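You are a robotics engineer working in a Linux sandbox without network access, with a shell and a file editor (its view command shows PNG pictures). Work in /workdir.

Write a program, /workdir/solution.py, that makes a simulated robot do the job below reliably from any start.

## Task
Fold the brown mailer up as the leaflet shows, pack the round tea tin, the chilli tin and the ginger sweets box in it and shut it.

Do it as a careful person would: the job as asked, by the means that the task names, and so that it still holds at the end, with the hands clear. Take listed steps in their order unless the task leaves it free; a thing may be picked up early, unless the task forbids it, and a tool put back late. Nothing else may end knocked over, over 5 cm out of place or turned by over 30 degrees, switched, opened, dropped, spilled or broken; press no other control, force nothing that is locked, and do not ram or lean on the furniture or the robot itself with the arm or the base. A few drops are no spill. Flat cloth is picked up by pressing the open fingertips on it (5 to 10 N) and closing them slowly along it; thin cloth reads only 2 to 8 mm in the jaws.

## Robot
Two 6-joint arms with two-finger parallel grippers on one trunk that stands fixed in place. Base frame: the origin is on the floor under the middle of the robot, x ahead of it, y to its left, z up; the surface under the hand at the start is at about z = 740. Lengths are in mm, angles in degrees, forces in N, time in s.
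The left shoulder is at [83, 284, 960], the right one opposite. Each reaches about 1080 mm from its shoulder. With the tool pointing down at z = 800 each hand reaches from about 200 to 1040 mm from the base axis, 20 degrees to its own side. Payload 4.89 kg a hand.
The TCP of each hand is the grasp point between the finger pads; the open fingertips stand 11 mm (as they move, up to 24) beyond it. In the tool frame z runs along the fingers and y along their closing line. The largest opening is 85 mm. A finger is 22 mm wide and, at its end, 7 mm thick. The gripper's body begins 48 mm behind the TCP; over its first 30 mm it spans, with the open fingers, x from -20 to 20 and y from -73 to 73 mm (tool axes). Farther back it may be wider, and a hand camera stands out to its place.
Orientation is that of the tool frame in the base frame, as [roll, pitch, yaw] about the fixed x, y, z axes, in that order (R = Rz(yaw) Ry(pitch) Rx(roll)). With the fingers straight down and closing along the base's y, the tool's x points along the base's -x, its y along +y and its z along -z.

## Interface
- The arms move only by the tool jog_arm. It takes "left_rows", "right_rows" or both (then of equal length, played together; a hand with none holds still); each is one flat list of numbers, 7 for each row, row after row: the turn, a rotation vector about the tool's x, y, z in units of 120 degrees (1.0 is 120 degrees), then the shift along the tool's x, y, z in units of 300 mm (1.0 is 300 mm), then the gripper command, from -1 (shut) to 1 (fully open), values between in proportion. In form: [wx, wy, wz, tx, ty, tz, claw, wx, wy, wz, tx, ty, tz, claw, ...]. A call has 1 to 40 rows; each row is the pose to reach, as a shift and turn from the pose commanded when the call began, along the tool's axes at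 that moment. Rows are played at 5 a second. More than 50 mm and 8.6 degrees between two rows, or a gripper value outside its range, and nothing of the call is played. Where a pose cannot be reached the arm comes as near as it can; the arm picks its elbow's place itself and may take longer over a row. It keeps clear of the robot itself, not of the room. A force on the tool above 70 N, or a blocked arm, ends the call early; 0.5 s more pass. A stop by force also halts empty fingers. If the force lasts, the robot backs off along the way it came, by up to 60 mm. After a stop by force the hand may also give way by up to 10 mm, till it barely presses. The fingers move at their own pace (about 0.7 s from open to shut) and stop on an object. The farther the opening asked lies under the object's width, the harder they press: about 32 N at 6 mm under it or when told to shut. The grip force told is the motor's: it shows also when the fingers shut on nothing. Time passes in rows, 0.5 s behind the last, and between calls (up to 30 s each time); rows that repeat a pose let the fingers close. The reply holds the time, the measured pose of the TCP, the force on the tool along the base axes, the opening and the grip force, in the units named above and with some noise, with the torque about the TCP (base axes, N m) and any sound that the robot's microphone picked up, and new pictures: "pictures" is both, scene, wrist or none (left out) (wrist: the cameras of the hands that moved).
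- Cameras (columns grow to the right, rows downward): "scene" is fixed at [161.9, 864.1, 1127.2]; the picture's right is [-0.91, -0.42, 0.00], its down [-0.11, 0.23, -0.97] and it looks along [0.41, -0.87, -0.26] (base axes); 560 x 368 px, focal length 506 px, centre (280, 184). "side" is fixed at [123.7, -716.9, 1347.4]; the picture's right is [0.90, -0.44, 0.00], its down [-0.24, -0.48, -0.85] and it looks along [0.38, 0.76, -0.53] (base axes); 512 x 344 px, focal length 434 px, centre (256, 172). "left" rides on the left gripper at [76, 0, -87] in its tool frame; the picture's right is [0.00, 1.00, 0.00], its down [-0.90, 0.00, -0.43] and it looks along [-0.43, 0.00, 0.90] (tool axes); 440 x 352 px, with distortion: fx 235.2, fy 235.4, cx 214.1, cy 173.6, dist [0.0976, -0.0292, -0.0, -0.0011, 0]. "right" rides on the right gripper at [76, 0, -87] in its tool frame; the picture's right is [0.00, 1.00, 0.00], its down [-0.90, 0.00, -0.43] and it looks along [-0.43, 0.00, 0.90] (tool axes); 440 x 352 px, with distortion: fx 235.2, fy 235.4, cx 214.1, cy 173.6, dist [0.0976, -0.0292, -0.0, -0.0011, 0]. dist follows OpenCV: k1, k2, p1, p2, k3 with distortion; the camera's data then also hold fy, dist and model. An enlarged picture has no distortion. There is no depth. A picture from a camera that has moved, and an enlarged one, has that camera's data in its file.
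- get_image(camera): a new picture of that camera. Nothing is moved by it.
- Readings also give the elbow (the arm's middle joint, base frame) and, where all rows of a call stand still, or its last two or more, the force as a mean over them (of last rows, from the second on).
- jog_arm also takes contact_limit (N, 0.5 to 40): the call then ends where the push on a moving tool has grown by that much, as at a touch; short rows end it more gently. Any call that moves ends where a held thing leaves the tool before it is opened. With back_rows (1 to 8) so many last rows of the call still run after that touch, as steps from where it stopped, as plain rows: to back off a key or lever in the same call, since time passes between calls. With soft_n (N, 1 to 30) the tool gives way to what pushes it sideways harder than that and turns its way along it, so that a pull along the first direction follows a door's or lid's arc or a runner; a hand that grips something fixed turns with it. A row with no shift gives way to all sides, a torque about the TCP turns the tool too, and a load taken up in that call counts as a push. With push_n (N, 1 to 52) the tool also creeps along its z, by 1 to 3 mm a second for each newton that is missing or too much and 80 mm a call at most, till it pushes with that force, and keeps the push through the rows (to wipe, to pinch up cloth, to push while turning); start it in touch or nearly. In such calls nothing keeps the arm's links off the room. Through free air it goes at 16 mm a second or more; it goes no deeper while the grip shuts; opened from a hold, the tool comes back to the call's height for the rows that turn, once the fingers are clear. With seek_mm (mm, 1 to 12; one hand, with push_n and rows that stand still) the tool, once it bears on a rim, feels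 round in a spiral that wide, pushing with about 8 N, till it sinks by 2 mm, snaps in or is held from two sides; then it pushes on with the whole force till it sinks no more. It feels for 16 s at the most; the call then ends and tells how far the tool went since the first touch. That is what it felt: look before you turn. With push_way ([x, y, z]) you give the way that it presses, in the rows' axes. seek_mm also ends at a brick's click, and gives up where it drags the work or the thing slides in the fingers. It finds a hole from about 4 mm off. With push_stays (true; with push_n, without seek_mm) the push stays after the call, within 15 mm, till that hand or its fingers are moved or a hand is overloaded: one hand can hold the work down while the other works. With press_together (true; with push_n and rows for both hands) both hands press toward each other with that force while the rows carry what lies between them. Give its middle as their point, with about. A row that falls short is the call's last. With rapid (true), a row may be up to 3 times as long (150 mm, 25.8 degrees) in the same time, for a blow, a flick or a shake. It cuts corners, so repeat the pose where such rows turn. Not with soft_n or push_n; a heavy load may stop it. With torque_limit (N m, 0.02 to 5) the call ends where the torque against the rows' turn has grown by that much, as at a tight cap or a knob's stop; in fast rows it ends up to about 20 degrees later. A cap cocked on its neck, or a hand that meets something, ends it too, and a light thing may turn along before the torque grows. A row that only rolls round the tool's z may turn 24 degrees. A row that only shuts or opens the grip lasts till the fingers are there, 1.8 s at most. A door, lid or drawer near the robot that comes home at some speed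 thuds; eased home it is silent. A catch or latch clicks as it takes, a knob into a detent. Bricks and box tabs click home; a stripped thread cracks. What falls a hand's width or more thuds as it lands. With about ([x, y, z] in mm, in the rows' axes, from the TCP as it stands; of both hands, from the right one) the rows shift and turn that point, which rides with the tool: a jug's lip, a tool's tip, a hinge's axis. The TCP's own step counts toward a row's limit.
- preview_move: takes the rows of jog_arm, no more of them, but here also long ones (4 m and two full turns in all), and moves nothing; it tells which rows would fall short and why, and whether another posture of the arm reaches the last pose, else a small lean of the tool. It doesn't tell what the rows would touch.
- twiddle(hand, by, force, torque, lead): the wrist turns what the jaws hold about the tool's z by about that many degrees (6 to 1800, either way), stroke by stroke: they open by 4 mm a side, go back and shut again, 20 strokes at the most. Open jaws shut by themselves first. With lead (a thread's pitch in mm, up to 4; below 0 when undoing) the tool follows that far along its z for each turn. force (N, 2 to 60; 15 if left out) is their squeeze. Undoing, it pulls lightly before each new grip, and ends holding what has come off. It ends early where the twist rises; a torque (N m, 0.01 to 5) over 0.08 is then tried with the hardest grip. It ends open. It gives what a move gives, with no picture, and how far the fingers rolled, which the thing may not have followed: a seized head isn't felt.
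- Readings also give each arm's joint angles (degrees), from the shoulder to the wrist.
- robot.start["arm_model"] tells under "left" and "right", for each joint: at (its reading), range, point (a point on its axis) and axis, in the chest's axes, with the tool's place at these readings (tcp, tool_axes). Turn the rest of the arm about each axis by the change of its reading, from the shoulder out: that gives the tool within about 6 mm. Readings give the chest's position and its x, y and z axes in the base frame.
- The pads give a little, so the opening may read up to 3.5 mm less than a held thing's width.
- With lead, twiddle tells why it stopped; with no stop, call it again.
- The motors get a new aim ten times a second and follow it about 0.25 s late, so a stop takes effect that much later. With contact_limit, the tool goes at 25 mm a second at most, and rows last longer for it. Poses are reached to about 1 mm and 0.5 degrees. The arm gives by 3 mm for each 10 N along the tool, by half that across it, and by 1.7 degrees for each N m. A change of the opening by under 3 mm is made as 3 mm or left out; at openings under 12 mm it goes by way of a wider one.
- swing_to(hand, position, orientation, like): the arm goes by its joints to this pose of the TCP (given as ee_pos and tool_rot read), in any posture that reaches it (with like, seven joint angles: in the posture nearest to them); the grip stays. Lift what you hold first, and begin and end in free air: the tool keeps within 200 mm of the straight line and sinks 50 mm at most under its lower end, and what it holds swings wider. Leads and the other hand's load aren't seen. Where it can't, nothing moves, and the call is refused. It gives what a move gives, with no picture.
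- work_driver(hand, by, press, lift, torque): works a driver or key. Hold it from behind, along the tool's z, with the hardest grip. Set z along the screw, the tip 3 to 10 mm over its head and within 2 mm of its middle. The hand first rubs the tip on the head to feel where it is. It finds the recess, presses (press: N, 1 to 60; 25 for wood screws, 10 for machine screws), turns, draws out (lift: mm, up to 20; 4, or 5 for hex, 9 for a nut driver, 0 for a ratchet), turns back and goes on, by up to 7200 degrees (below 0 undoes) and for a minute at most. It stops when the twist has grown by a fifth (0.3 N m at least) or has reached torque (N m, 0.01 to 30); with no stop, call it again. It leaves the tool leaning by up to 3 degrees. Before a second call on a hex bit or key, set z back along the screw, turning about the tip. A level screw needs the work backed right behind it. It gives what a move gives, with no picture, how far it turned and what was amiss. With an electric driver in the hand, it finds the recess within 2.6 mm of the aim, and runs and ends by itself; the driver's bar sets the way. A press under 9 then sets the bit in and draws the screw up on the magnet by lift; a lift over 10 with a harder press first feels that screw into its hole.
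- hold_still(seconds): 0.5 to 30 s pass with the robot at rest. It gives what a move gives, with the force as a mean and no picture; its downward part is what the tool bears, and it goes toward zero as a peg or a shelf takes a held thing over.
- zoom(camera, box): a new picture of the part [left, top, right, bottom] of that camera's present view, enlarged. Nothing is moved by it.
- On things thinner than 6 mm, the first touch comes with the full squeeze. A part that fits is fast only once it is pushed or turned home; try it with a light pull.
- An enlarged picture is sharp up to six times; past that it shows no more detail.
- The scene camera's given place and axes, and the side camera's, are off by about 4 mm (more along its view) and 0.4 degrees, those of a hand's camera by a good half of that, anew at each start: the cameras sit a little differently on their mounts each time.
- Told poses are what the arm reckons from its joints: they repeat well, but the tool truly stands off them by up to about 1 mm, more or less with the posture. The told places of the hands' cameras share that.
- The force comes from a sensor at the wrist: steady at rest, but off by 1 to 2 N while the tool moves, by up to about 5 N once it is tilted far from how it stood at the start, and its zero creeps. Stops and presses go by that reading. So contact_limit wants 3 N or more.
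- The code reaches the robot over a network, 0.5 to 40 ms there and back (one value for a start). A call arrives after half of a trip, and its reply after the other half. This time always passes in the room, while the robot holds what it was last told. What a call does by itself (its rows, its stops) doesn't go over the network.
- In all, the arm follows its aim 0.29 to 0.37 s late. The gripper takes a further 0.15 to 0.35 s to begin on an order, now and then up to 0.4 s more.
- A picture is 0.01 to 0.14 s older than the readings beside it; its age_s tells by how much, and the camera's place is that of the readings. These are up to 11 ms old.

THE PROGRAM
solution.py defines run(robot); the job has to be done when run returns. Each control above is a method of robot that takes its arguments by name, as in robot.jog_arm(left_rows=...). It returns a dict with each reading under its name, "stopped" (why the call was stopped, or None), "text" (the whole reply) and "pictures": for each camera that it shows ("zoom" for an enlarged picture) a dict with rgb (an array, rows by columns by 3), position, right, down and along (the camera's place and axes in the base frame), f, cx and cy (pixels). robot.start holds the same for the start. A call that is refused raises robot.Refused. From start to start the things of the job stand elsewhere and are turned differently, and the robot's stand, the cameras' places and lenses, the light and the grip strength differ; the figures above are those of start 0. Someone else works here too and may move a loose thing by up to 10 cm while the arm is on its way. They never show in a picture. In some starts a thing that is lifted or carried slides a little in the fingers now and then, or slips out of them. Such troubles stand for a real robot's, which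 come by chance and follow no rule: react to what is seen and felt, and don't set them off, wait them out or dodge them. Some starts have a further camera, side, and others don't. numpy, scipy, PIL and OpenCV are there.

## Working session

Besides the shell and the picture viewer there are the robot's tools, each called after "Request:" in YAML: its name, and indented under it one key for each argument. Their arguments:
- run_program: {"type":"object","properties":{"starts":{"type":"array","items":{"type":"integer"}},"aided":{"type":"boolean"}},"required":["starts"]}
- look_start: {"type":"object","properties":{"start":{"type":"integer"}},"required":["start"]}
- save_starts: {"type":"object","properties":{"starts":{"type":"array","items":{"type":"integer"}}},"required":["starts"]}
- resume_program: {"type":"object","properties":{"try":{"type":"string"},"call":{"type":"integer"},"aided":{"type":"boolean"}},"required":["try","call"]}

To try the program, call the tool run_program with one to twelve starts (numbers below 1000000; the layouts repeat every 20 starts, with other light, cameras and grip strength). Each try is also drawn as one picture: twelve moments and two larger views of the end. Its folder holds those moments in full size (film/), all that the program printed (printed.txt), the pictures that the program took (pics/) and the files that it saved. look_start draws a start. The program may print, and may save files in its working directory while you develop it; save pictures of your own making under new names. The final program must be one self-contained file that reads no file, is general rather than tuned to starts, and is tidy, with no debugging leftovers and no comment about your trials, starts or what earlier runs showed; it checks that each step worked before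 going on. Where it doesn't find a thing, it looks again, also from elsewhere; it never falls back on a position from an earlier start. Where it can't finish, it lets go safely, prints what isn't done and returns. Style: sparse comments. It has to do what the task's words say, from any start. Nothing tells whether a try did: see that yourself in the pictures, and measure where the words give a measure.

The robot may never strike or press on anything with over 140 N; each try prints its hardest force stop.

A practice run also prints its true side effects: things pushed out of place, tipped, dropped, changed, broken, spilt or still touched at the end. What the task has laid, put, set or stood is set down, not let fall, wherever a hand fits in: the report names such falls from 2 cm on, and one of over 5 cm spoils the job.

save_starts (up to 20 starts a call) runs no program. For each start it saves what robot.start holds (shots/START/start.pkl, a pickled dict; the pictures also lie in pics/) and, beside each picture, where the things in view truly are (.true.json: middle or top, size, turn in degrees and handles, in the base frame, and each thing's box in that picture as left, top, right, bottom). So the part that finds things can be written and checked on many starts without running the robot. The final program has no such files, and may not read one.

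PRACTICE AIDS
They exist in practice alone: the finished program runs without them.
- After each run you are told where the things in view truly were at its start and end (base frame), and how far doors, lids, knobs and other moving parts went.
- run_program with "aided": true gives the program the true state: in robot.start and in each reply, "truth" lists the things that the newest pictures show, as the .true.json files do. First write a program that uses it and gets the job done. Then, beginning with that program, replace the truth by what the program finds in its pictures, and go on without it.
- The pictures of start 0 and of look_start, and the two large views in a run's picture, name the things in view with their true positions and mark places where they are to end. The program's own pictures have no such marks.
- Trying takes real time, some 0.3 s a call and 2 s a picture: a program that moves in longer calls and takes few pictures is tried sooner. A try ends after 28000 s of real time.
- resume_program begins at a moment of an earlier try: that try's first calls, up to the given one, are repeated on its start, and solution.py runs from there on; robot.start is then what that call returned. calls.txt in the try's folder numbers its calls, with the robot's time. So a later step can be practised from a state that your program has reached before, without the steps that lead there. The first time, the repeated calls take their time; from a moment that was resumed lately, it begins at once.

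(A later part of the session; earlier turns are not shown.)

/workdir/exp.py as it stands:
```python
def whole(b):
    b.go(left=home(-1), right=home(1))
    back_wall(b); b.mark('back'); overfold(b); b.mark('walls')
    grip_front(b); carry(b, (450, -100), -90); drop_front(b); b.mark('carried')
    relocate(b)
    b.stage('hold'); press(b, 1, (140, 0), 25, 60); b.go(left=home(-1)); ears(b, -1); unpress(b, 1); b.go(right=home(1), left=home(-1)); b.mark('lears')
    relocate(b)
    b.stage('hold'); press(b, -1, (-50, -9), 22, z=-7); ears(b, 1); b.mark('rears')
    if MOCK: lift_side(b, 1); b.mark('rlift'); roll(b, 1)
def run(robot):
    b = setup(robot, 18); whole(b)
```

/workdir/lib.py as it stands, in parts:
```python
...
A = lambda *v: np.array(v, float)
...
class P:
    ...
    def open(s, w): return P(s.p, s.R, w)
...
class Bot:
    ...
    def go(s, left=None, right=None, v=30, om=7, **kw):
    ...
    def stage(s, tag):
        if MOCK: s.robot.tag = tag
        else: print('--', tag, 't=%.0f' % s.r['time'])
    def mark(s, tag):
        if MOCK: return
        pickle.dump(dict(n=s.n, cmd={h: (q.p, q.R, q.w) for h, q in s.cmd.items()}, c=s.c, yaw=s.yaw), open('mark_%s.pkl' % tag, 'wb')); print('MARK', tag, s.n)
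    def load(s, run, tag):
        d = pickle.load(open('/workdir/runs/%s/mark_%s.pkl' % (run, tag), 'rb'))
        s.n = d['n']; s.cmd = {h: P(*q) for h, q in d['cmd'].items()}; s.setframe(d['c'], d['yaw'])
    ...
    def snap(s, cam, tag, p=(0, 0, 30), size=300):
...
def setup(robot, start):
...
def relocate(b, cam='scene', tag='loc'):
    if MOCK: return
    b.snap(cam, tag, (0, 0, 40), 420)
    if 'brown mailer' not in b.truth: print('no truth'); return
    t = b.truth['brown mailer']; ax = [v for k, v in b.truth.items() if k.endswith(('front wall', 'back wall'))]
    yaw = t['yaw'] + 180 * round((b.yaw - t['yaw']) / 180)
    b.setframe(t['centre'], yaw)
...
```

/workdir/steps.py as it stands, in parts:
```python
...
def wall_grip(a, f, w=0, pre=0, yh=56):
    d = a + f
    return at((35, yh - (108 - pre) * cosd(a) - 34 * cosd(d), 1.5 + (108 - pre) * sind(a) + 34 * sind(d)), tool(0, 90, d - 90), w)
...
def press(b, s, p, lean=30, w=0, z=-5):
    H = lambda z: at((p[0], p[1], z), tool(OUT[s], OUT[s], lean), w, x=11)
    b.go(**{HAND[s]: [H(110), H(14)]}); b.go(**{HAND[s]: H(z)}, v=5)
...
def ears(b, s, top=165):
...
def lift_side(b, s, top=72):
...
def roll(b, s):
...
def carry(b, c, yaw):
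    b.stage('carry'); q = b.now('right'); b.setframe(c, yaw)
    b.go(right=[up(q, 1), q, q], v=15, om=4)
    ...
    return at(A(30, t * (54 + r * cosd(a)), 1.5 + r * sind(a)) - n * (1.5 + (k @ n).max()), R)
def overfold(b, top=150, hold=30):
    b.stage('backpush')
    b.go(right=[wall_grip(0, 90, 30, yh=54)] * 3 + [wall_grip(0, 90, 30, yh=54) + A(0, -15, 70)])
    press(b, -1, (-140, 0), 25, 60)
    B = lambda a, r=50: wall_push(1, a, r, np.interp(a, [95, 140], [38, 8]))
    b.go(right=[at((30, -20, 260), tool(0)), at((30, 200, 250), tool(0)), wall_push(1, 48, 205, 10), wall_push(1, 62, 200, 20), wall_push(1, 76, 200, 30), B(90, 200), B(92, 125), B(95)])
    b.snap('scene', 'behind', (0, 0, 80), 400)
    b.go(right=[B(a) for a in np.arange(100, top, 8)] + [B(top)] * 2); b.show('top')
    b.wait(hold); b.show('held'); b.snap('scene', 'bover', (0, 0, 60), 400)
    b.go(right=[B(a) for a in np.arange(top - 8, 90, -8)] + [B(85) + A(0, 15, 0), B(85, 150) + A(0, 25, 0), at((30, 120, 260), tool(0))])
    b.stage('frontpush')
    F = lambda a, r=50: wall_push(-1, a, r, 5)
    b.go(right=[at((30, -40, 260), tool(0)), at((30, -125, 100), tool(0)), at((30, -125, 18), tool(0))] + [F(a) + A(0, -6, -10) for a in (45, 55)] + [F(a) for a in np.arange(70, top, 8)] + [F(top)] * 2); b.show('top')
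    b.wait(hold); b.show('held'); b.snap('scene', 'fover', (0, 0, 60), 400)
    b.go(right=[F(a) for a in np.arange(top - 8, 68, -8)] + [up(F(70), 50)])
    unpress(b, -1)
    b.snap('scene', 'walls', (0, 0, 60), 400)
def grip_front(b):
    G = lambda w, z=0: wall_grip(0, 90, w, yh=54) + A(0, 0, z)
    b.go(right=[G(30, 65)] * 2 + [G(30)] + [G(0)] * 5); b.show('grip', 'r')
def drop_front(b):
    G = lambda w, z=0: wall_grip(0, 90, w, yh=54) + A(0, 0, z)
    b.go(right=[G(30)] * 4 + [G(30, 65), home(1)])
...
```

View /workdir/v/m.png

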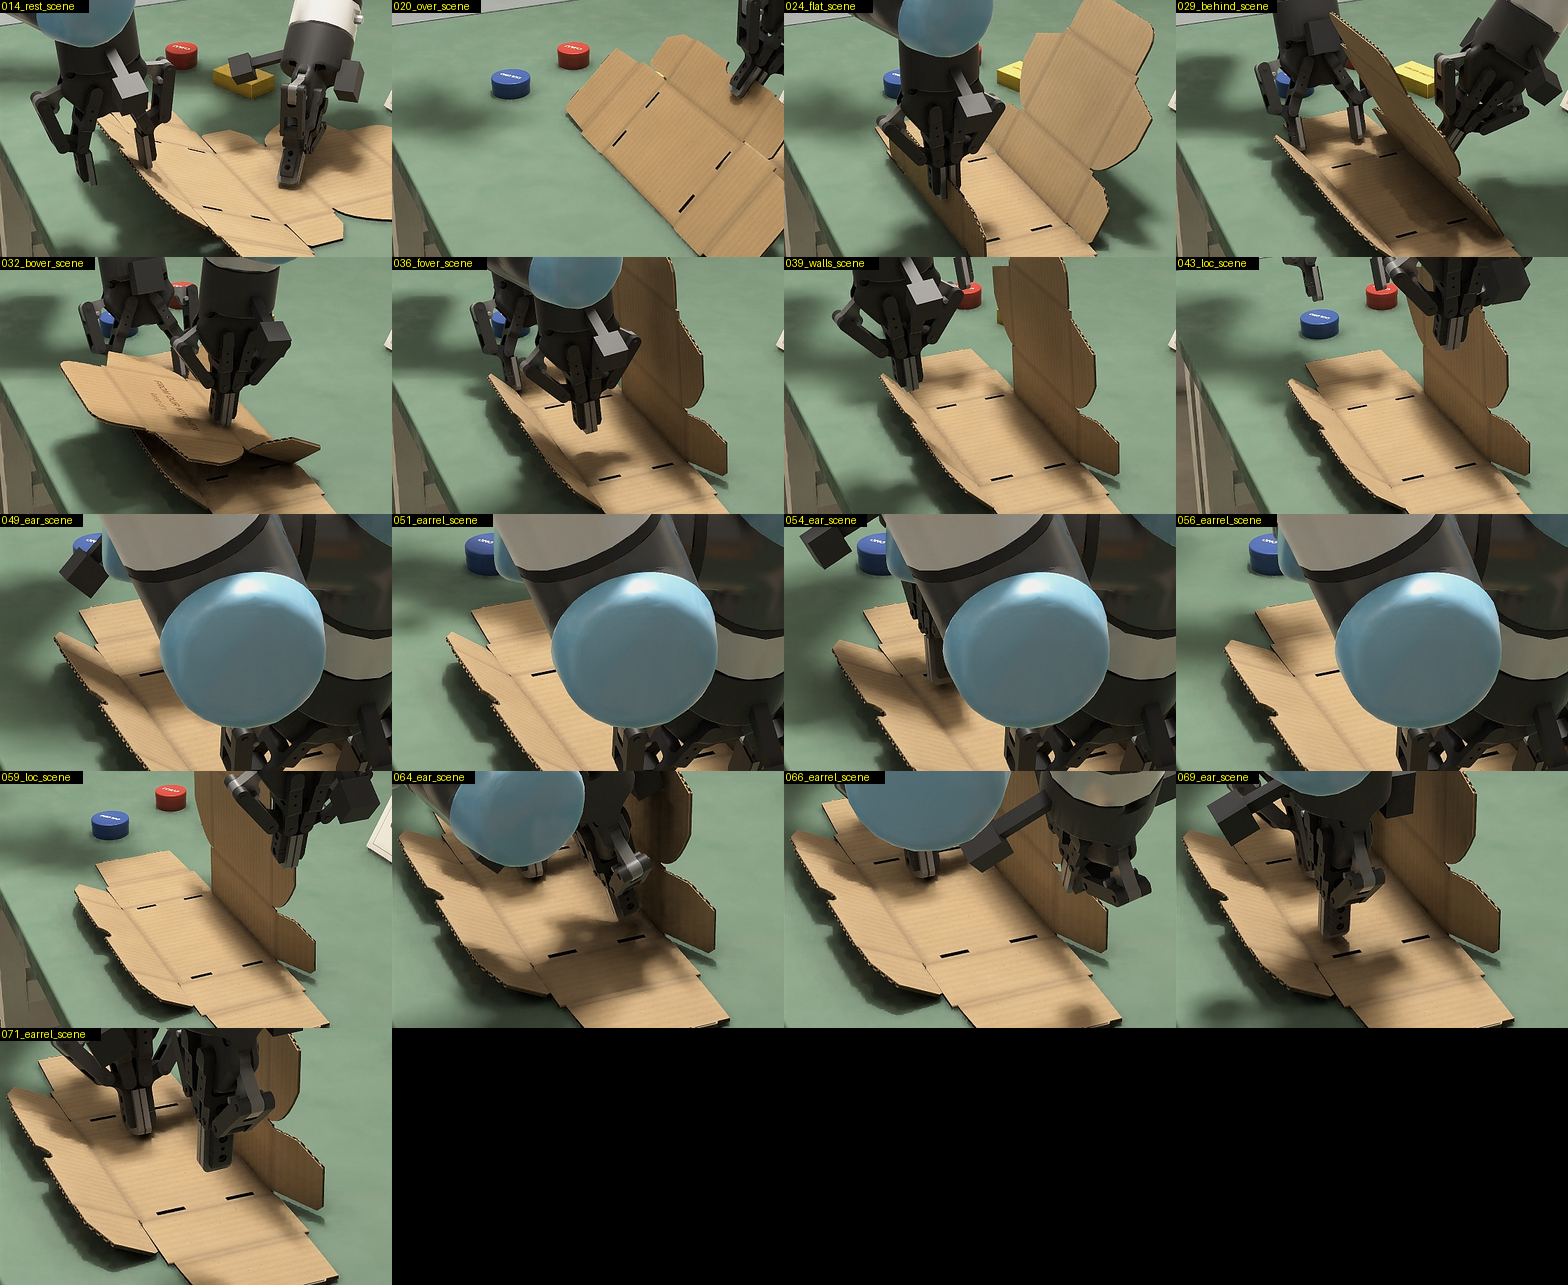

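```bash
cd /workdir; cat runs/027_start18/log.txt | cut -c1-220; cat runs/027_start18/calls.txt | sed -n 20,36p | cut -c1-200; cat L M; cat mock.py; cat model.py
```

```text
-- pin t=4
   feel: cmd 4.0 f 4.1 -> 2.8, real 1.9
   feel: cmd 8.0 f 3.3 -> 6.7, real 6.1
-- lift t=18
[12] up | l [18.6 94.6 6.1] e[0.1 2.8 9.6] F[-1.7 -0.8 20.4] w0 | r [35.4 40.2 153.8] e[0.4 0.1 1.8] F[-0.1 -3.6 3.2] w50
   <14 rest> box [0.3 7.0 24.0] yaw -0 tilt 24, back 24, front 16, Router 2
-- regrasp t=27
[16] grasp | l [18.7 94.6 6.1] e[0.2 2.9 9.6] F[-2.3 -1.4 20.6] w0 | r [35.3 18.3 137.7] e[0.3 -0.8 0.9] F[0.0 -2.3 0.8] w3
[17] 92 | l [18.7 94.6 6.0] e[0.2 2.9 9.5] F[-1.1 -2.3 20.8] w0 | r [35.3 65.4 143.7] e[0.3 -0.1 5.4] F[1.4 -1.7 12.9] w3
-- unpin t=33
[18] unpinned | l [-229.9 -9.9 220.3] e[0.1 -0.1 0.3] F[-0.3 0.8 -0.5] w0 | r [35.3 65.9 143.8] e[0.3 0.5 5.5] F[1.7 -0.7 12.8] w3
-- over t=38
[19] a 136 | r [35.0 153.4 103.9] e[-0.0 1.1 2.8] F[-1.2 3.0 9.0] w3
   <20 over> box [0.4 92.0 39.0] yaw -0 tilt 136, back 136, front -8, Router -1
[21] back | r [35.6 22.7 143.1] e[0.5 0.2 -0.3] F[0.1 -0.4 -0.9] w3
-- lay t=43
[22] flat | r [34.8 -51.2 36.5] e[-0.2 0.7 1.2] F[0.3 -0.8 2.7] w3
[23] flat | r [34.9 -53.0 36.6] e[-0.1 0.8 1.3] F[0.3 0.6 3.2] w3
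   <24 flat> box [0.0 1.0 1.0] yaw -0 tilt 0, back 60, front 89
MARK back 24
-- backpush t=48
   <29 behind> box [-1.0 27.1 2.0] yaw 2 tilt 0, back 119, Lfront ear -2, Llid wing -6, Ltop 1, lid -2
[30] top | l [-130.1 0.6 7.2] e[0.0 0.7 7.1] F[-2.0 -2.7 18.9] w62 | r [30.0 18.3 38.1] e[0.0 5.3 8.2] F[0.4 10.6 17.0] w0
[31] held | l [-130.1 0.7 7.1] e[0.0 0.8 7.0] F[-1.5 -2.6 18.8] w62 | r [29.9 13.9 32.3] e[-0.1 1.2 2.4] F[-0.2 3.4 4.9] w0
   <32 bover> box [1.6 17.0 2.0] yaw -2 tilt 0, back 153, front 45, Lback ear -46, Lfront ear -2, Llid wing 1, Ltop 1, lid 6, Rback ear -46
-- frontpush t=98
[34] top | l [-129.8 0.8 7.4] e[0.4 0.8 7.3] F[-1.0 -1.7 18.1] w62 | r [29.7 -12.8 30.4] e[-0.2 0.0 0.2] F[-0.1 -0.4 0.1] w0
[35] held | l [-129.8 1.0 7.4] e[0.4 1.0 7.3] F[-0.8 -1.3 17.9] w62 | r [29.7 -12.9 30.4] e[-0.2 -0.1 0.2] F[-0.0 -0.4 0.0] w0
   <36 fover> box [1.7 18.0 2.0] yaw -2 tilt 0, back 92, front 45, Lback ear -25, Lfront ear -2, Llid wing 1, Ltop 1, lid 2
   <39 walls> box [1.7 18.0 2.0] yaw -2 tilt 0, front 45, Lback ear -25, Lfront ear -2, Llid wing 1, Ltop 1, lid 2
MARK walls 39
[40] grip | r [35.3 -53.4 35.1] e[0.2 0.7 -0.4] F[-0.0 -0.2 -0.1] w0
-- carry t=144
MARK carried 42
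   <43 loc> box [48.0 22.0 1.0] yaw 1 tilt 0, back 91, front 38, Lback ear -25, Lfront ear -2, Llid wing 1, Ltop 1, lid 1
-- hold t=150
-- ear-1+1 t=155
[48] ear | l [-56.5 34.2 13.2] e[-0.0 0.2 -0.2] F[-1.5 0.5 0.3] w0 | r [131.1 0.7 6.8] e[0.9 0.7 6.8] F[0.4 -1.7 22.5] w62
   <49 ear> box [1.0 -0.0 1.0] yaw 0 tilt 0, back 91, Lback ear -27, Llid wing 1, Ltop 1, Rback ear -25, Rtop 1
   <51 earrel> box [1.0 -0.0 1.0] yaw 0 tilt 0, Lback ear -27, Llid wing 1, Ltop 1, Rback ear -25, Rtop 1
-- ear-1-1 t=169
[53] ear | l [-56.1 -32.2 9.3] e[0.6 0.9 -0.6] F[-0.6 -0.5 -0.3] w0 | r [131.1 0.7 6.7] e[0.9 0.7 6.7] F[0.4 -1.3 22.2] w62
   <54 ear> box [1.0 -0.0 1.0] yaw 0 tilt 0, back 91, front 27, Lback ear -27, Lfront ear -2, Ltop 1, Rback ear -25, Rtop 1
   <56 earrel> box [1.0 -0.0 1.0] yaw 0 tilt 0, Lfront ear -2, Llid wing 1, Ltop 1, Rback ear -25, Rtop 1
MARK lears 58
   <59 loc> box [1.0 -0.0 2.0] yaw 0 tilt 0, Lback ear -27, Llid wing 1, Ltop 1, Rback ear -25, Rtop 1
-- hold t=184
-- ear+1+1 t=188
[63] ear | l [-40.7 -7.6 6.7] e[-0.8 1.4 9.6] F[-7.5 -3.5 22.9] w0 | r [56.9 34.3 13.8] e[0.3 0.3 0.4] F[0.7 -0.9 -0.3] w0
   <64 ear> box [-2.0 0.0 1.0] yaw -2 tilt 0, back 90, front 27, Lback ear -23, Lfront ear -2, Ltop 1, lid -1, Rback ear -25, Rtop 1
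   <66 earrel> box [-2.0 1.0 1.0] yaw -2 tilt 0, back 90, front 27, Lback ear -23, Lfront ear -2, Ltop 1, lid -1, Rback ear -25, Rtop 1
-- ear+1-1 t=202
[68] ear | l [-40.2 -7.3 6.7] e[-0.4 1.7 9.6] F[-5.1 -3.3 22.8] w0 | r [56.5 -31.5 10.3] e[-0.1 1.6 0.4] F[0.4 0.1 0.3] w0
   <69 ear> box [-2.0 1.0 1.0] yaw -2 tilt 0, back 90, front 27, Lback ear -23, Lfront ear -1, Ltop 1, lid -1, Rback ear -25, Rfront ear -2, Rtop 1
   <71 earrel> box [-2.0 1.0 1.0] yaw -2 tilt 0, back 90, front 27, Lback ear -23, Lfront ear -1, Llid wing 1, Ltop 1, lid -1, Rtop 1
MARK rears 71
20 40.5 s zoom
21 43.3 s jog_arm
22 46.9 s jog_arm
23 47.9 s jog_arm
24 48.0 s zoom
25 50.3 s jog_arm
26 52.7 s jog_arm
27 54.1 s jog_arm
28 60.8 s jog_arm
29 60.8 s zoom
30 63.3 s jog_arm
31 93.8 s hold_still
32 93.9 s zoom
33 98.2 s jog_arm
34 104.8 s jog_arm
35 135.3 s hold_still
36 135.4 s zoom
#!/bin/bash
d=$(ls -d /workdir/runs/* | tail -1); echo $d; cat $d/log.txt
#!/bin/bash
# M cols scale [patterns]
d=$(ls -d /workdir/runs/* | tail -1); c=$1; s=$2; shift; shift
if [ $# = 0 ]; then f=$(ls $d/s/*); else f=""; for p in "$@"; do f="$f $(ls $d/s/*$p*)"; done; fi
python3 /workdir/mont.py /workdir/v/m.png $c $s $f
import sys
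MOCK=True
exec(open('lib.py').read()); exec(open('steps.py').read()); exec(open('exp.py').read())
from model import *
for arg in sys.argv[1:]:
    x,y,yaw,gap=map(float,arg.split(',')); m=Mock(18,leaf=x+gap); b=Bot(m); b.setframe((x,y),yaw)
    b.stage('home'); b.go(left=home(-1),right=home(1)); m.worst={}
    whole(b); print(arg,'t=%.0f'%m.t); m.report()
import numpy as np, pickle, cv2
from scipy.spatial.transform import Rotation as Rot
from kin import *
from lay import truth, frame
def _m(p, s): return [(s * x, y) for x, y in p]
def rect(x0, x1, y0, y1): return [(x0, y0), (x1, y0), (x1, y1), (x0, y1)]
EAR = [(85, 57), (134.7, 57), (134.7, 94.7), (110, 108.7), (85, 110.7)]
PAN = {'base': (None, None, None, rect(-88, 88, -54, 54)),
       'front': ('base', (0, -54), (-1, 0), rect(-85, 85, -112.7, -54)), 'back': ('base', (0, 54), (1, 0), rect(-85, 85, 54, 113)),
       'lid': ('back', (0, 113), (1, 0), rect(-77, 77, 113, 217.3)), 'flap': ('lid', (0, 217.3), (1, 0), [(-72.3, 217.3), (72.3, 217.3), (72.3, 255), (60, 270), (-60, 270), (-72.3, 255)])}
for n, s in (('R', 1), ('L', -1)):
    PAN[n + 'fe'] = ('front', (s * 85, 0), (0, -s), [(s * x, -y) for x, y in EAR]); PAN[n + 'be'] = ('back', (s * 85, 0), (0, -s), _m(EAR, s))
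    PAN[n + 'wing'] = ('lid', (s * 77, 0), (0, -s), _m([(77, 116), (105, 130), (126.7, 160), (126.7, 193.5), (77, 210.5)], s))
    PAN[n + 'out'] = ('base', (s * 88, 0), (0, -s), _m(rect(88, 147.3, -55.3, 55.3), s)); PAN[n + 'top'] = (n + 'out', (s * 147.3, 0), (0, -s), _m(rect(147.3, 154, -52, 52), s))
    PAN[n + 'in'] = (n + 'top', (s * 154, 0), (0, -s), _m([(154, -51), (212, -48.3), (212, 48.3), (154, 51)], s))
def poses(a):
    T = {'base': (np.eye(3), np.zeros(3))}
    for k, (par, p, ax, _) in PAN.items():
        if par is None: continue
        R = Rot.from_rotvec(np.array([*ax, 0.]) * np.radians(a.get(k, 0))).as_matrix(); p = np.array([*p, 1.5]); R0, t0 = T[par]
        T[k] = (R0 @ R, t0 + R0 @ (p - R @ p))
    return T
def polyd(U, poly):
    a = np.array(poly, float); b = np.roll(a, -1, 0); v = b - a; d = U[:, None] - a
    k = np.clip((d * v).sum(-1) / (v * v).sum(-1), 0, 1); dist = np.linalg.norm(d - k[..., None] * v, axis=-1).min(1)
    cr = v[:, 0] * d[..., 1] - v[:, 1] * d[..., 0]
    return np.where((cr >= 0).all(1) | (cr <= 0).all(1), 0, dist)
def clear(q, a, skip=(), lim=12):
    X = q.p + cloud(int(round(q.w / 2) * 2)) @ q.R.T; o = {'table': X[:, 2].min()}
    for k, (R, t) in poses(a).items():
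        if k in skip: continue
        U = (X - t) @ R; m = np.abs(U[:, 2] - 1.5) < lim + 2
        if m.any(): o[k] = np.hypot(polyd(U[m, :2], PAN[k][3]), U[m, 2] - 1.5).min() - 1.5
    return {k: round(float(v), 1) for k, v in o.items() if v < lim}
def draw(items, out='/workdir/v/m.png', k=1.3):
    rows = []
    for qs, a in items:
        views = []
        for ax in (((1, 0, 0), (0, 0, 1)), ((0, 1, 0), (0, 0, 1)), ((1, 0, 0), (0, 1, 0))):
            im = np.full((int(300 * k), int(450 * k), 3), 255, np.uint8); B = np.array(ax, float); o = (225, 280 if ax[1][2] else 150)
            px = lambda X: ((X @ B.T * (1, -1) + o) * k).astype(np.int32)
            for q in qs:
                for p in px(q.p + cloud(int(round(q.w / 2) * 2)) @ q.R.T): cv2.circle(im, tuple(p), 1, (120, 120, 120))
            for n, (R, t) in poses(a).items(): cv2.polylines(im, [px(np.c_[PAN[n][3], np.full(len(PAN[n][3]), 1.5)] @ R.T + t)], True, (0, 80, 200), 1)
            views.append(im)
        rows.append(np.hstack(views))
    cv2.imwrite(out, np.vstack(rows))
class Mock:
    class Refused(Exception): pass
    def __init__(s, start, leaf=None, every=2):
        s.start = d = pickle.load(open('/workdir/shots/%d/start.pkl' % start, 'rb')); s.arm = {h: Arm(d, h) for h in ('left', 'right')}
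        s.q = {h: a.q0.copy() for h, a in s.arm.items()}; s.w = {h: 85 for h in s.q}; s.tag = ''; s.worst = {}; s.t = 0; s.every = every
        s.cmd = {h: (np.array(d[h + '_ee_pos']), Rot.from_euler('xyz', d[h + '_tool_rot'], degrees=True).as_matrix()) for h in s.q}
        s.leaf = leaf; s.g = {h: geom(s.arm[h], s.q[h], 85) for h in s.q}
    def note(s, k, v, what=''):
        w = s.worst.setdefault(s.tag, {})
        if k not in w or v < w[k][0]: w[k] = (v, what)
    def reply(s):
        r = dict(stopped=None, text='', time=s.t)
        for h, (p, R) in s.cmd.items():
            r.update({h + '_ee_pos': p, h + '_tool_rot': Rot.from_matrix(R).as_euler('xyz', degrees=True), h + '_opening': max(s.w[h], 3), h + '_force': [0, 0, 0], h + '_moment': [0, 0, 0], h + '_finger_force': 30, h + '_joint angles': list(np.insert(s.q[h], 2, 0))})
        return r
    def hold_still(s, seconds): s.t += seconds; return s.reply()
    def jog_arm(s, left_rows=None, right_rows=None, **kw):
        rows = {h: np.reshape(r, (-1, 7)) for h, r in (('left', left_rows), ('right', right_rows)) if r is not None}; c0 = dict(s.cmd); n = len(next(iter(rows.values())))
        for i in range(n):
            for h, r in rows.items():
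                p, R = c0[h]; s.cmd[h] = (p + R @ r[i, 3:6] * 300, R @ Rot.from_rotvec(r[i, :3] * 120, degrees=True).as_matrix()); s.w[h] = (r[i, 6] + 1) * 42.5
            if i % s.every and i < n - 1: continue
            for h in rows:
                q0 = s.q[h]; s.q[h], e = s.arm[h].ik(*s.cmd[h], q0); q = s.q[h]; s.g[h] = g = geom(s.arm[h], q, s.w[h]); rng = s.arm[h].rng
                s.note('ik', -e, h[0]); m = np.minimum(q - rng[:, 0], rng[:, 1] - q); s.note('lim', m.min(), h[0] + str(m.argmin()))
                s.note('elb', q[2], h[0]); s.note('w2', min(abs(q[4]), 180 - abs(q[4])), h[0])
                d = selfdist(g); s.note('self', d[0], h[0] + ':' + d[1] + '/' + d[2])
                caps = np.vstack([np.c_[np.linspace(c[0], c[1], 5), np.full(5, c[2])] for k, c in g[0].items() if k in ('w1', 'w2', 'w2b', 'fore')] + [np.c_[g[1][::3], np.zeros(len(g[1][::3]))]])
                s.note('trunk', (np.hypot(caps[:, 0], caps[:, 1]) - caps[:, 3]).min(), h[0]); s.note('table', (caps[:, 2] - caps[:, 3])[:20].min() - 740, h[0])
                if s.leaf is not None:
                    u, z = caps[:, 0] - s.leaf, caps[:, 2] - 740; t = np.clip(u * .454 + z * .891, 0, 297)
                    s.note('leaf', (np.hypot(u - t * .454, z - t * .891) * np.where((u * .891 - z * .454 > 0) & (t < 297), -1, 1) - caps[:, 3]).min(), h[0])
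            d = pairdist(s.g['left'], s.g['right']); s.note('pair', d[0], d[1] + '/' + d[2])
        s.t += n * .2 + .5
        return s.reply()
    def report(s, all=False):
        LIM = dict(ik=-1, lim=8, elb=25, w2=20, self=50, trunk=170, table=30, leaf=25, pair=45)
        for tag, w in s.worst.items():
            o = ['%s %.0f %s' % (k, *v) for k, v in w.items() if v[0] < LIM[k] or all and k in ('pair', 'trunk', 'leaf')]
            if o: print('   %-10s' % tag, ' | '.join(o))
```

View /workdir/start0/pics/000_side.png

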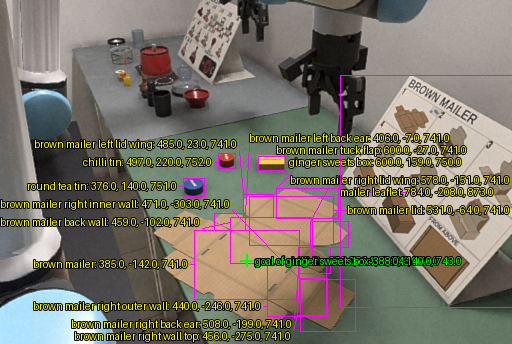

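```bash
cd /workdir; python3 - <<'E'
s=open('steps.py').read()
old=s[s.index("    b.go(right=[wall_grip(0, 90, 30, yh=54)] * 3 + [wall_grip"):s.index("    B = lambda a, r=50")]
new="""    press(b, -1, (-140, 0), 25, 60)
    b.go(right=[wall_grip(0, 90, 30, yh=54)] * 3 + [wall_grip(0, 90, 30, yh=54) + A(0, -15, 70)])
    b.snap('scene', 'letgo', (0, 0, 80), 400)
"""
s=s.replace(old,new).replace("def overfold(b, top=150","def overfold(b, top=148")
open('steps.py','w').write(s)
s=open('exp.py').read()
s=s[:s.index('def run(robot)')]+'''def run(robot):
    b = setup(robot, 18); b.load('027_start18', 'back')
    overfold(b); b.mark('walls')
    grip_front(b); carry(b, (450, -100), -90); drop_front(b); b.mark('carried')
    relocate(b)
    b.stage('hold'); press(b, -1, (-50, -9), 22, z=-7); ears(b, 1); b.mark('rears')
'''
open('exp.py','w').write(s)
E
python3 mock.py 400,-130,-90,330; cat solution.py; cat kin.py | head -60
```

```text
400,-130,-90,330 t=227
   unpin      pair 35 hand/hand
   ear+1+1    pair 41 hand/hand
   ear+1-1    pair 41 hand/hand
   roll+1     pair 31 hand/hand
def run(robot):
    g = {}
    for f in ('lib.py', 'steps.py', 'exp.py'):
        src = open('/workdir/' + f).read()
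        open(f, 'w').write(src)
        exec(compile(src, f, 'exec'), g)
    g['run'](robot)
import numpy as np, pickle
from scipy.spatial.transform import Rotation as Rot
IDX = [0, 1, 3, 4, 5, 6]
def rod(a, t):
    K = np.array([[0, -a[2], a[1]], [a[2], 0, -a[0]], [-a[1], a[0], 0]])
    return np.eye(3) + np.sin(t) * K + (1 - np.cos(t)) * K @ K
class Arm:
    def __init__(s, start, h):
        m = start['arm_model'][h]; c = np.array(start['chest position'])
        s.q0 = np.array(m['at'])[IDX]; s.rng = np.array(m['range'])[IDX]
        s.P = np.array(m['point'])[IDX] + c; s.A = np.array(m['axis'])[IDX]; s.A /= np.linalg.norm(s.A, axis=1)[:, None]
        s.tcp = np.array(m['tcp']) + c; s.R = np.array(m['tool_axes']).T; s.h = h
    def fk(s, q):
        R, t = np.eye(3), np.zeros(3); P, Ax = [], []
        for i in range(6):
            P.append(R @ s.P[i] + t); Ax.append(R @ s.A[i])
            Ri = rod(s.A[i], np.radians(q[i] - s.q0[i]))
            t = t + R @ (s.P[i] - Ri @ s.P[i]); R = R @ Ri
        return R @ s.tcp + t, R @ s.R, np.array(P), np.array(Ax)
    def ik(s, p, R, q):
        q = np.array(q, float)
        for _ in range(40):
            p0, R0, P, Ax = s.fk(q)
            e = np.r_[p - p0, 300 * Rot.from_matrix(R @ R0.T).as_rotvec()]
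            if np.abs(e).max() < 0.05: break
            J = np.vstack([np.cross(Ax, p0 - P).T, 300 * Ax.T])
            d = J.T @ np.linalg.solve(J @ J.T + 25 * np.eye(6), e)
            q += np.degrees(d) * min(1, 0.3 / np.abs(d).max())
        return q, np.abs(e).max()
    def caps(s, q):
        p, R, P, Ax = s.fk(q)
        u = lambda v: v / np.linalg.norm(v)
        n = u(P[1] - P[0]); up = np.array([0, 0, 1.]); el = P[2] + 131 * n; a = u(el - P[1]); f = u(P[3] - P[2]); z = R[:, 2]; c = P[5] - 100 * z; w = u(c - P[4])
        return dict(shoulder=(P[0] - 100 * up, P[0] + 20 * up, 60), sh2=(P[1] - 100 * n, P[1] + 20 * n, 60), upper=(P[1], P[1] + 400 * a, 50),
                    elbow=(P[2] + 20 * n, P[2] + 140 * n, 55), fore=(P[2] + 10 * f, P[2] + 390 * f, 38), w1=(P[3] - 20 * n, P[3] + 120 * n, 40),
                    w2=(P[4] - 10 * w, P[4] + 110 * w, 40), w2b=(c - 20 * z, c + 60 * z, 40), hand=(p - 142 * z, p - 60 * z, 40))
def segdist(a, b, c, d):
    t = np.linspace(0, 1, 25)[:, None]; X = a + (b - a) * t; v = d - c
    k = np.clip((X - c) @ v / max(v @ v, 1e-9), 0, 1)[:, None]
    return np.linalg.norm(X - c - k * v, axis=1).min()
def capdist(A, B):
    return sorted((segdist(a[0], a[1], b[0], b[1]) - a[2] - b[2], i, j) for i, a in A.items() for j, b in B.items())
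from functools import lru_cache
from scipy.spatial import cKDTree
def _box(lo, hi, st=6):
    g = [np.linspace(a, b, max(2, int(np.ceil((b - a) / st)) + 1)) for a, b in zip(lo, hi)]
    X = np.stack(np.meshgrid(*g, indexing='ij'), -1).reshape(-1, 3)
    return X[((X == lo) | (X == hi)).any(1)]
@lru_cache(200)
def cloud(w):
    r = 11 + np.sqrt(57.5**2 - (37 - (85 - w) / 2)**2) - 44; h = w / 2
    t = np.arctan2(44, 37) - np.arctan2(r + 33, 37 - (85 - w) / 2); t = -t
    D = (30.6 + 31.7 * np.cos(t - 0.119), -83.5 + 31.7 * np.sin(t - 0.119)); K = (h + 25.5, r - 51); F = (h + 7.7, r - 44.5)
    def link(a, b, hx, rad):
        a, b = np.array(a), np.array(b); o = []
        for k in np.linspace(0, 1, int(np.linalg.norm(b - a) / 6) + 2):
            c = a + (b - a) * k
            o += [(x, c[0] + rad * np.cos(p), c[1] + rad * np.sin(p)) for x in np.linspace(-hx, hx, 4) for p in np.arange(0, 6.28, 1.047)]
        return np.array(o)
    f = np.vstack([_box((-11, h, r - 37.5), (11, h + 6.5, r), 4), _box((-7, h + 6.5, r - 42), (7, h + 13, r - 6.5)), link(K, D, 14, 6), link(K, F, 14, 6), link((13.2, -77.5), F, 19.5, 6), link((30.6, -83.5), D, 12, 6)])
```

Request:
resume_program:
  try: "027_start18"
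  call: 24
  aided: true

```text
start 18: the program ran to its end; ended at 178 s after 32 calls; force stops 0; side effects: parcel is still touched; picture: runs/028_start18/film.png
truly, at the start (base frame, mm): brown mailer middle [460.0, -147.0, 741.0], turned -88.0 degrees; round tea tin middle [468.0, 153.0, 751.0], turned 128.0 degrees; brown mailer inside top [464.0, -147.0, 743.0], turned -88.0 degrees; chilli tin middle [572.0, 208.0, 752.0], turned 128.0 degrees; ginger sweets box middle [619.0, 106.0, 750.0], turned -68.0 degrees; brown mailer right back ear middle [546.0, -253.0, 741.0], turned to 0.0 degrees (shut 90.0, open 0.0); brown mailer right lid wing middle [629.0, -240.0, 741.0], turned to 0.0 degrees (shut 90.0, open 0.0); brown mailer right outer wall middle [464.0, -265.0, 741.0], turned to -0.0 degrees (shut 90.0, open 0.0); brown mailer right wall top middle [465.0, -298.0, 741.0], turned to 0.0 degrees (shut 90.0, open 0.0); brown mailer right inner wall middle [467.0, -330.0, 741.0], turned to 0.0 degrees (shut 90.0, open 0.0); brown mailer back wall middle [543.0, -144.0, 741.0], turned to -0.0 degrees (shut 90.0, open 0.0); brown mailer lid middle [625.0, -141.0, 741.0], turned to -0.0 degrees (shut 90.0, open 0.0); brown mailer right front ear middle [382.0, -259.0, 741.0], turned to -0.0 degrees (shut 90.0, open 0.0); brown mailer tuck flap middle [703.0, -138.0, 741.0], turned to -0.0 degrees (shut 90.0, open 0.0); brown mailer front wall middle [377.0, -150.0, 741.0], turned to 0.0 degrees (shut 90.0, open 0.0); mailer leaflet middle [864.0, -226.0, 873.0], turned -85.0 degrees
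truly, at the end (base frame, mm): brown mailer middle [451.0, -102.0, 741.0], turned -90.0 degrees; round tea tin middle [468.0, 153.0, 751.0], turned 128.0 degrees; brown mailer inside top [455.0, -102.0, 743.0], turned -90.0 degrees; chilli tin middle [572.0, 208.0, 752.0], turned 128.0 degrees; ginger sweets box middle [619.0, 106.0, 750.0], turned -68.0 degrees; brown mailer front wall middle [387.0, -103.0, 769.0], turned to 69.6 degrees (shut 90.0, open 0.0); brown mailer left outer wall middle [451.0, 16.0, 742.0], turned to 0.3 degrees (shut 90.0, open 0.0); brown mailer left front ear middle [384.0, 6.0, 767.0], turned to -8.0 degrees (shut 90.0, open 0.0); brown mailer back wall middle [512.0, -102.0, 770.0], turned to 76.8 degrees (shut 90.0, open 0.0); brown mailer left back ear middle [515.0, 6.0, 768.0], turned to -9.6 degrees (shut 90.0, open 0.0); brown mailer left wall top middle [451.0, 48.0, 742.0], turned to 0.9 degrees (shut 90.0, open 0.0); brown mailer right front ear middle [409.0, -191.0, 776.0], turned to 80.3 degrees (shut 90.0, open 0.0); brown mailer right wall top middle [451.0, -253.0, 742.0], turned to 0.0 degrees (shut 90.0, open 0.0); brown mailer right inner wall middle [451.0, -286.0, 742.0], turned to -0.1 degrees (shut 90.0, open 0.0); brown mailer right outer wall middle [451.0, -220.0, 742.0], turned to 0.0 degrees (shut 90.0, open 0.0); brown mailer left lid wing middle [526.0, -4.0, 851.0], turned to 9.4 degrees (shut 90.0, open 0.0)
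truly, parts that move: brown mailer right back ear turns from 90 (shut) to 0 (open) degrees: 0 at the start, -12.7 to 158.7 on the way, 82.8 at the end; brown mailer right lid wing turns from 90 (shut) to 0 (open) degrees: 0 at the start, 0 to 0.3 on the way, 0.3 at the end; brown mailer right outer wall turns from 90 (shut) to 0 (open) degrees: -0 at the start, -0.7 to 1.6 on the way, 0 at the end; brown mailer right wall top turns from 90 (shut) to 0 (open) degrees: 0 at the start, -0.1 to 0 on the way, 0 at the end; brown mailer right inner wall turns from 90 (shut) to 0 (open) degrees: 0 at the start, -0.1 to 0 on the way, -0.1 at the end; brown mailer back wall turns from 90 (shut) to 0 (open) degrees: -0 at the start, -0 to 142.2 on the way, 76.8 at the end; brown mailer lid turns from 90 (shut) to 0 (open) degrees: -0 at the start, -0 to 2 on the way, 1 at the end; brown mailer right front ear turns from 90 (shut) to 0 (open) degrees: -0 at the start, -5 to 163.8 on the way, 80.3 at the end
```

```bash
cd /workdir; ./L | cut -c1-220; ./M 4 0.6
```

```text
/workdir/runs/028_start18
-- backpush t=48
   <28 letgo> box [0.0 1.0 2.0] yaw -0 tilt 0, back 60, front 50, Ltop 1, Router 1
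   <30 behind> box [0.0 1.0 2.0] yaw -0 tilt 0, back 94, Ltop 1, lid 1
[31] top | l [-129.8 0.1 7.3] e[0.4 0.2 7.4] F[-0.9 -2.7 18.9] w61 | r [29.8 16.6 34.9] e[-0.1 2.7 3.4] F[0.4 5.4 6.9] w0
[32] held | l [-129.7 0.3 7.3] e[0.5 0.4 7.4] F[-0.4 -2.1 18.7] w61 | r [30.0 14.9 33.7] e[0.1 1.1 2.2] F[0.3 3.9 4.1] w0
   <33 bover> box [0.9 -2.0 1.0] yaw -1 tilt 0, back 142, front 50, Lback ear -21, Llid wing -1, Ltop 1, Rback ear -13
-- frontpush t=100
[35] top | l [-129.5 1.9 7.1] e[0.4 1.8 7.1] F[0.3 1.3 18.2] w61 | r [29.4 -12.9 33.8] e[-0.5 1.0 2.0] F[-1.5 -3.6 4.2] w0
[36] held | l [-129.4 1.7 7.1] e[0.6 1.6 7.1] F[0.9 0.2 18.4] w61 | r [29.5 -12.7 33.3] e[-0.4 1.3 1.5] F[-1.4 -2.5 2.9] w0
   <37 fover> box [-0.6 10.0 1.0] yaw 3 tilt 0, back 84, front 138, Lback ear -10, Lfront ear -19, Llid wing 9, Ltop 1, lid 1, Rfront ear -5
   <40 walls> box [-0.6 10.0 2.0] yaw 3 tilt 0, front 82, Lback ear -10, Lfront ear -8, Llid wing 9, Ltop 1, lid 1, Rfront ear -1
MARK walls 40
[41] grip | r [35.3 -54.2 35.2] e[0.3 -0.2 -0.1] F[-0.4 0.0 0.1] w3
-- carry t=146
MARK carried 43
   <44 loc> box [2.0 -0.0 1.0] yaw 0 tilt 0, back 80, front 82, Lback ear -10, Lfront ear -8, Llid wing 9, Ltop 1, lid 1
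-- hold t=152
-- ear+1+1 t=156
[48] ear | l [-39.5 -8.2 6.6] e[0.2 0.7 9.4] F[-0.6 -5.2 22.8] w0 | r [56.5 34.0 13.6] e[0.1 0.0 0.2] F[1.5 -1.6 -0.7] w0
   <49 ear> box [0.0 1.0 1.0] yaw 0 tilt 0, back 77, front 82, Lback ear -10, Lfront ear -8, Ltop 1, Rback ear 159, Rfront ear -1
   <51 earrel> box [0.0 1.0 1.0] yaw 0 tilt 0, back 77, front 82, Lback ear -10, Lfront ear -8, Ltop 1, Rback ear 83
-- ear+1-1 t=168
[53] ear | l [-39.4 -8.0 6.6] e[0.3 0.8 9.4] F[-1.7 -2.3 23.0] w0 | r [56.9 -32.8 10.5] e[0.2 0.3 0.6] F[0.6 0.7 0.7] w0
   <54 ear> box [0.0 1.0 1.0] yaw 0 tilt 0, back 77, front 78, Lback ear -10, Lfront ear -8, Llid wing 9, Ltop 1, Rback ear 83, Rfront ear 164
   <56 earrel> box [0.0 1.0 1.0] yaw 0 tilt 0, back 77, front 70, Lback ear -10, Lfront ear -8, Llid wing 9, Ltop 1, Rfront ear 80
MARK rears 56
```

View /workdir/v/m.png

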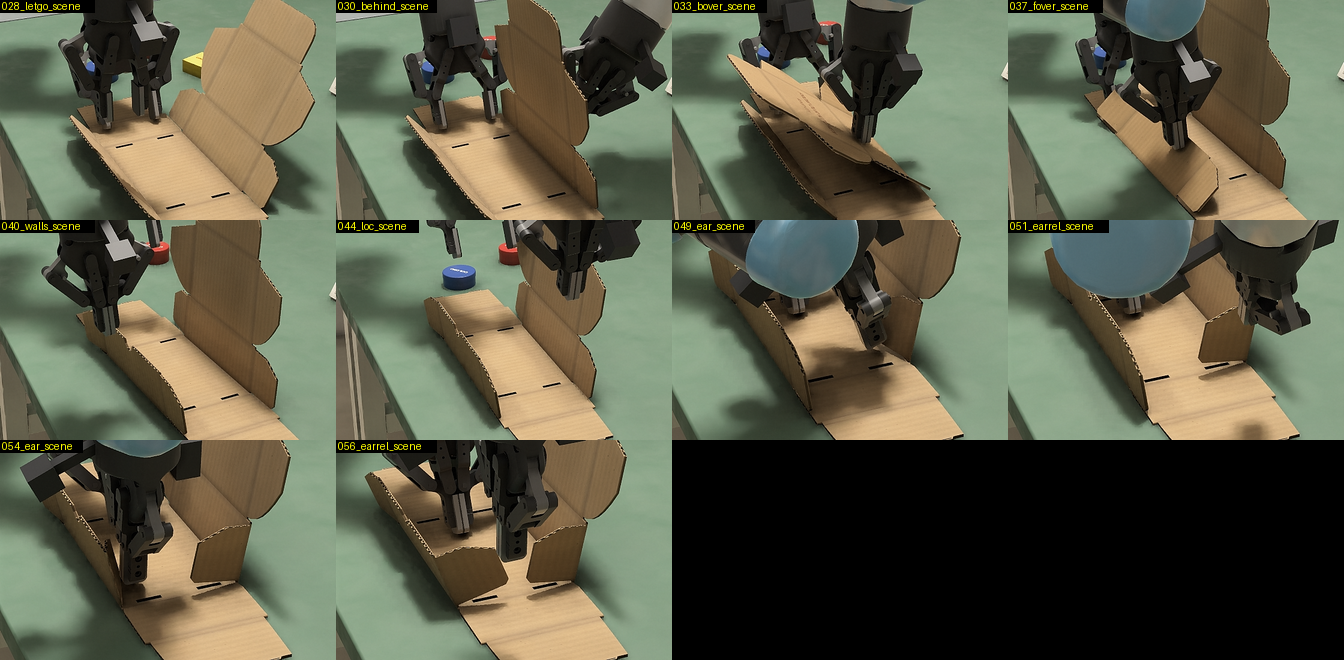

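```bash
cd /workdir; python3 - <<'E'
s=open('exp.py').read()
s=s[:s.index('def run(robot)')]+'''def run(robot):
    b = setup(robot, 18); b.load('028_start18', 'rears')
    lift_side(b, 1); b.mark('rlift'); roll(b, 1)
'''
open('exp.py','w').write(s)
E
```

```text
(no output)
```

Request:
resume_program:
  try: "028_start18"
  call: 56
  aided: true

```text
start 18: the program ran to its end; ended at 227 s after 39 calls; force stops 0; side effects: parcel is still touched; parcel right front ear is still touched; picture: runs/029_start18/film.png
truly, at the start (base frame, mm): brown mailer middle [460.0, -147.0, 741.0], turned -88.0 degrees; round tea tin middle [468.0, 153.0, 751.0], turned 128.0 degrees; brown mailer inside top [464.0, -147.0, 743.0], turned -88.0 degrees; chilli tin middle [572.0, 208.0, 752.0], turned 128.0 degrees; ginger sweets box middle [619.0, 106.0, 750.0], turned -68.0 degrees; brown mailer right back ear middle [546.0, -253.0, 741.0], turned to 0.0 degrees (shut 90.0, open 0.0); brown mailer right lid wing middle [629.0, -240.0, 741.0], turned to 0.0 degrees (shut 90.0, open 0.0); brown mailer right outer wall middle [464.0, -265.0, 741.0], turned to -0.0 degrees (shut 90.0, open 0.0); brown mailer right wall top middle [465.0, -298.0, 741.0], turned to 0.0 degrees (shut 90.0, open 0.0); brown mailer right inner wall middle [467.0, -330.0, 741.0], turned to 0.0 degrees (shut 90.0, open 0.0); brown mailer back wall middle [543.0, -144.0, 741.0], turned to -0.0 degrees (shut 90.0, open 0.0); brown mailer lid middle [625.0, -141.0, 741.0], turned to -0.0 degrees (shut 90.0, open 0.0); brown mailer right front ear middle [382.0, -259.0, 741.0], turned to -0.0 degrees (shut 90.0, open 0.0); brown mailer tuck flap middle [703.0, -138.0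, 741.0], turned to -0.0 degrees (shut 90.0, open 0.0); brown mailer front wall middle [377.0, -150.0, 741.0], turned to 0.0 degrees (shut 90.0, open 0.0); mailer leaflet middle [864.0, -226.0, 873.0], turned -85.0 degrees
truly, at the end (base frame, mm): brown mailer middle [452.0, -102.0, 741.0], turned -90.0 degrees; round tea tin middle [468.0, 153.0, 751.0], turned 128.0 degrees; brown mailer inside top [456.0, -102.0, 743.0], turned -90.0 degrees; chilli tin middle [572.0, 208.0, 752.0], turned 128.0 degrees; ginger sweets box middle [619.0, 106.0, 750.0], turned -68.0 degrees; brown mailer right front ear middle [414.0, -197.0, 773.0], turned to 66.4 degrees (shut 90.0, open 0.0); brown mailer right back ear middle [486.0, -193.0, 772.0], turned to 75.5 degrees (shut 90.0, open 0.0); brown mailer right outer wall middle [451.0, -220.0, 742.0], turned to 0.8 degrees (shut 90.0, open 0.0); brown mailer front wall middle [392.0, -102.0, 770.0], turned to 79.5 degrees (shut 90.0, open 0.0); brown mailer right wall top middle [451.0, -253.0, 742.0], turned to -0.7 degrees (shut 90.0, open 0.0); brown mailer left outer wall middle [452.0, 16.0, 742.0], turned to 0.2 degrees (shut 90.0, open 0.0); brown mailer left front ear middle [389.0, 6.0, 769.0], turned to -8.0 degrees (shut 90.0, open 0.0); brown mailer back wall middle [509.0, -102.0, 771.0], turned to 83.6 degrees (shut 90.0, open 0.0); brown mailer left back ear middle [513.0, 6.0, 769.0], turned to -9.5 degrees (shut 90.0, open 0.0); brown mailer right inner wall middle [451.0, -285.0, 742.0], turned to -0.7 degrees (shut 90.0, open 0.0); brown mailer right lid wing middle [518.0, -201.0, 853.0], turned to 0.3 degrees (shut 90.0, open 0.0)
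truly, parts that move: brown mailer right back ear turns from 90 (shut) to 0 (open) degrees: 0 at the start, -12.7 to 158.7 on the way, 75.5 at the end; brown mailer right lid wing turns from 90 (shut) to 0 (open) degrees: 0 at the start, 0 to 0.3 on the way, 0.3 at the end; brown mailer right outer wall turns from 90 (shut) to 0 (open) degrees: -0 at the start, -0 to 9.2 on the way, 0.8 at the end; brown mailer right wall top turns from 90 (shut) to 0 (open) degrees: 0 at the start, -1 to 11.1 on the way, -0.7 at the end; brown mailer right inner wall turns from 90 (shut) to 0 (open) degrees: 0 at the start, -1 to 10.4 on the way, -0.7 at the end; brown mailer back wall turns from 90 (shut) to 0 (open) degrees: -0 at the start, -0 to 142.2 on the way, 83.6 at the end; brown mailer lid turns from 90 (shut) to 0 (open) degrees: -0 at the start, -0 to 2 on the way, 0.9 at the end; brown mailer right front ear turns from 90 (shut) to 0 (open) degrees: -0 at the start, -5 to 163.8 on the way, 66.4 at the end
```

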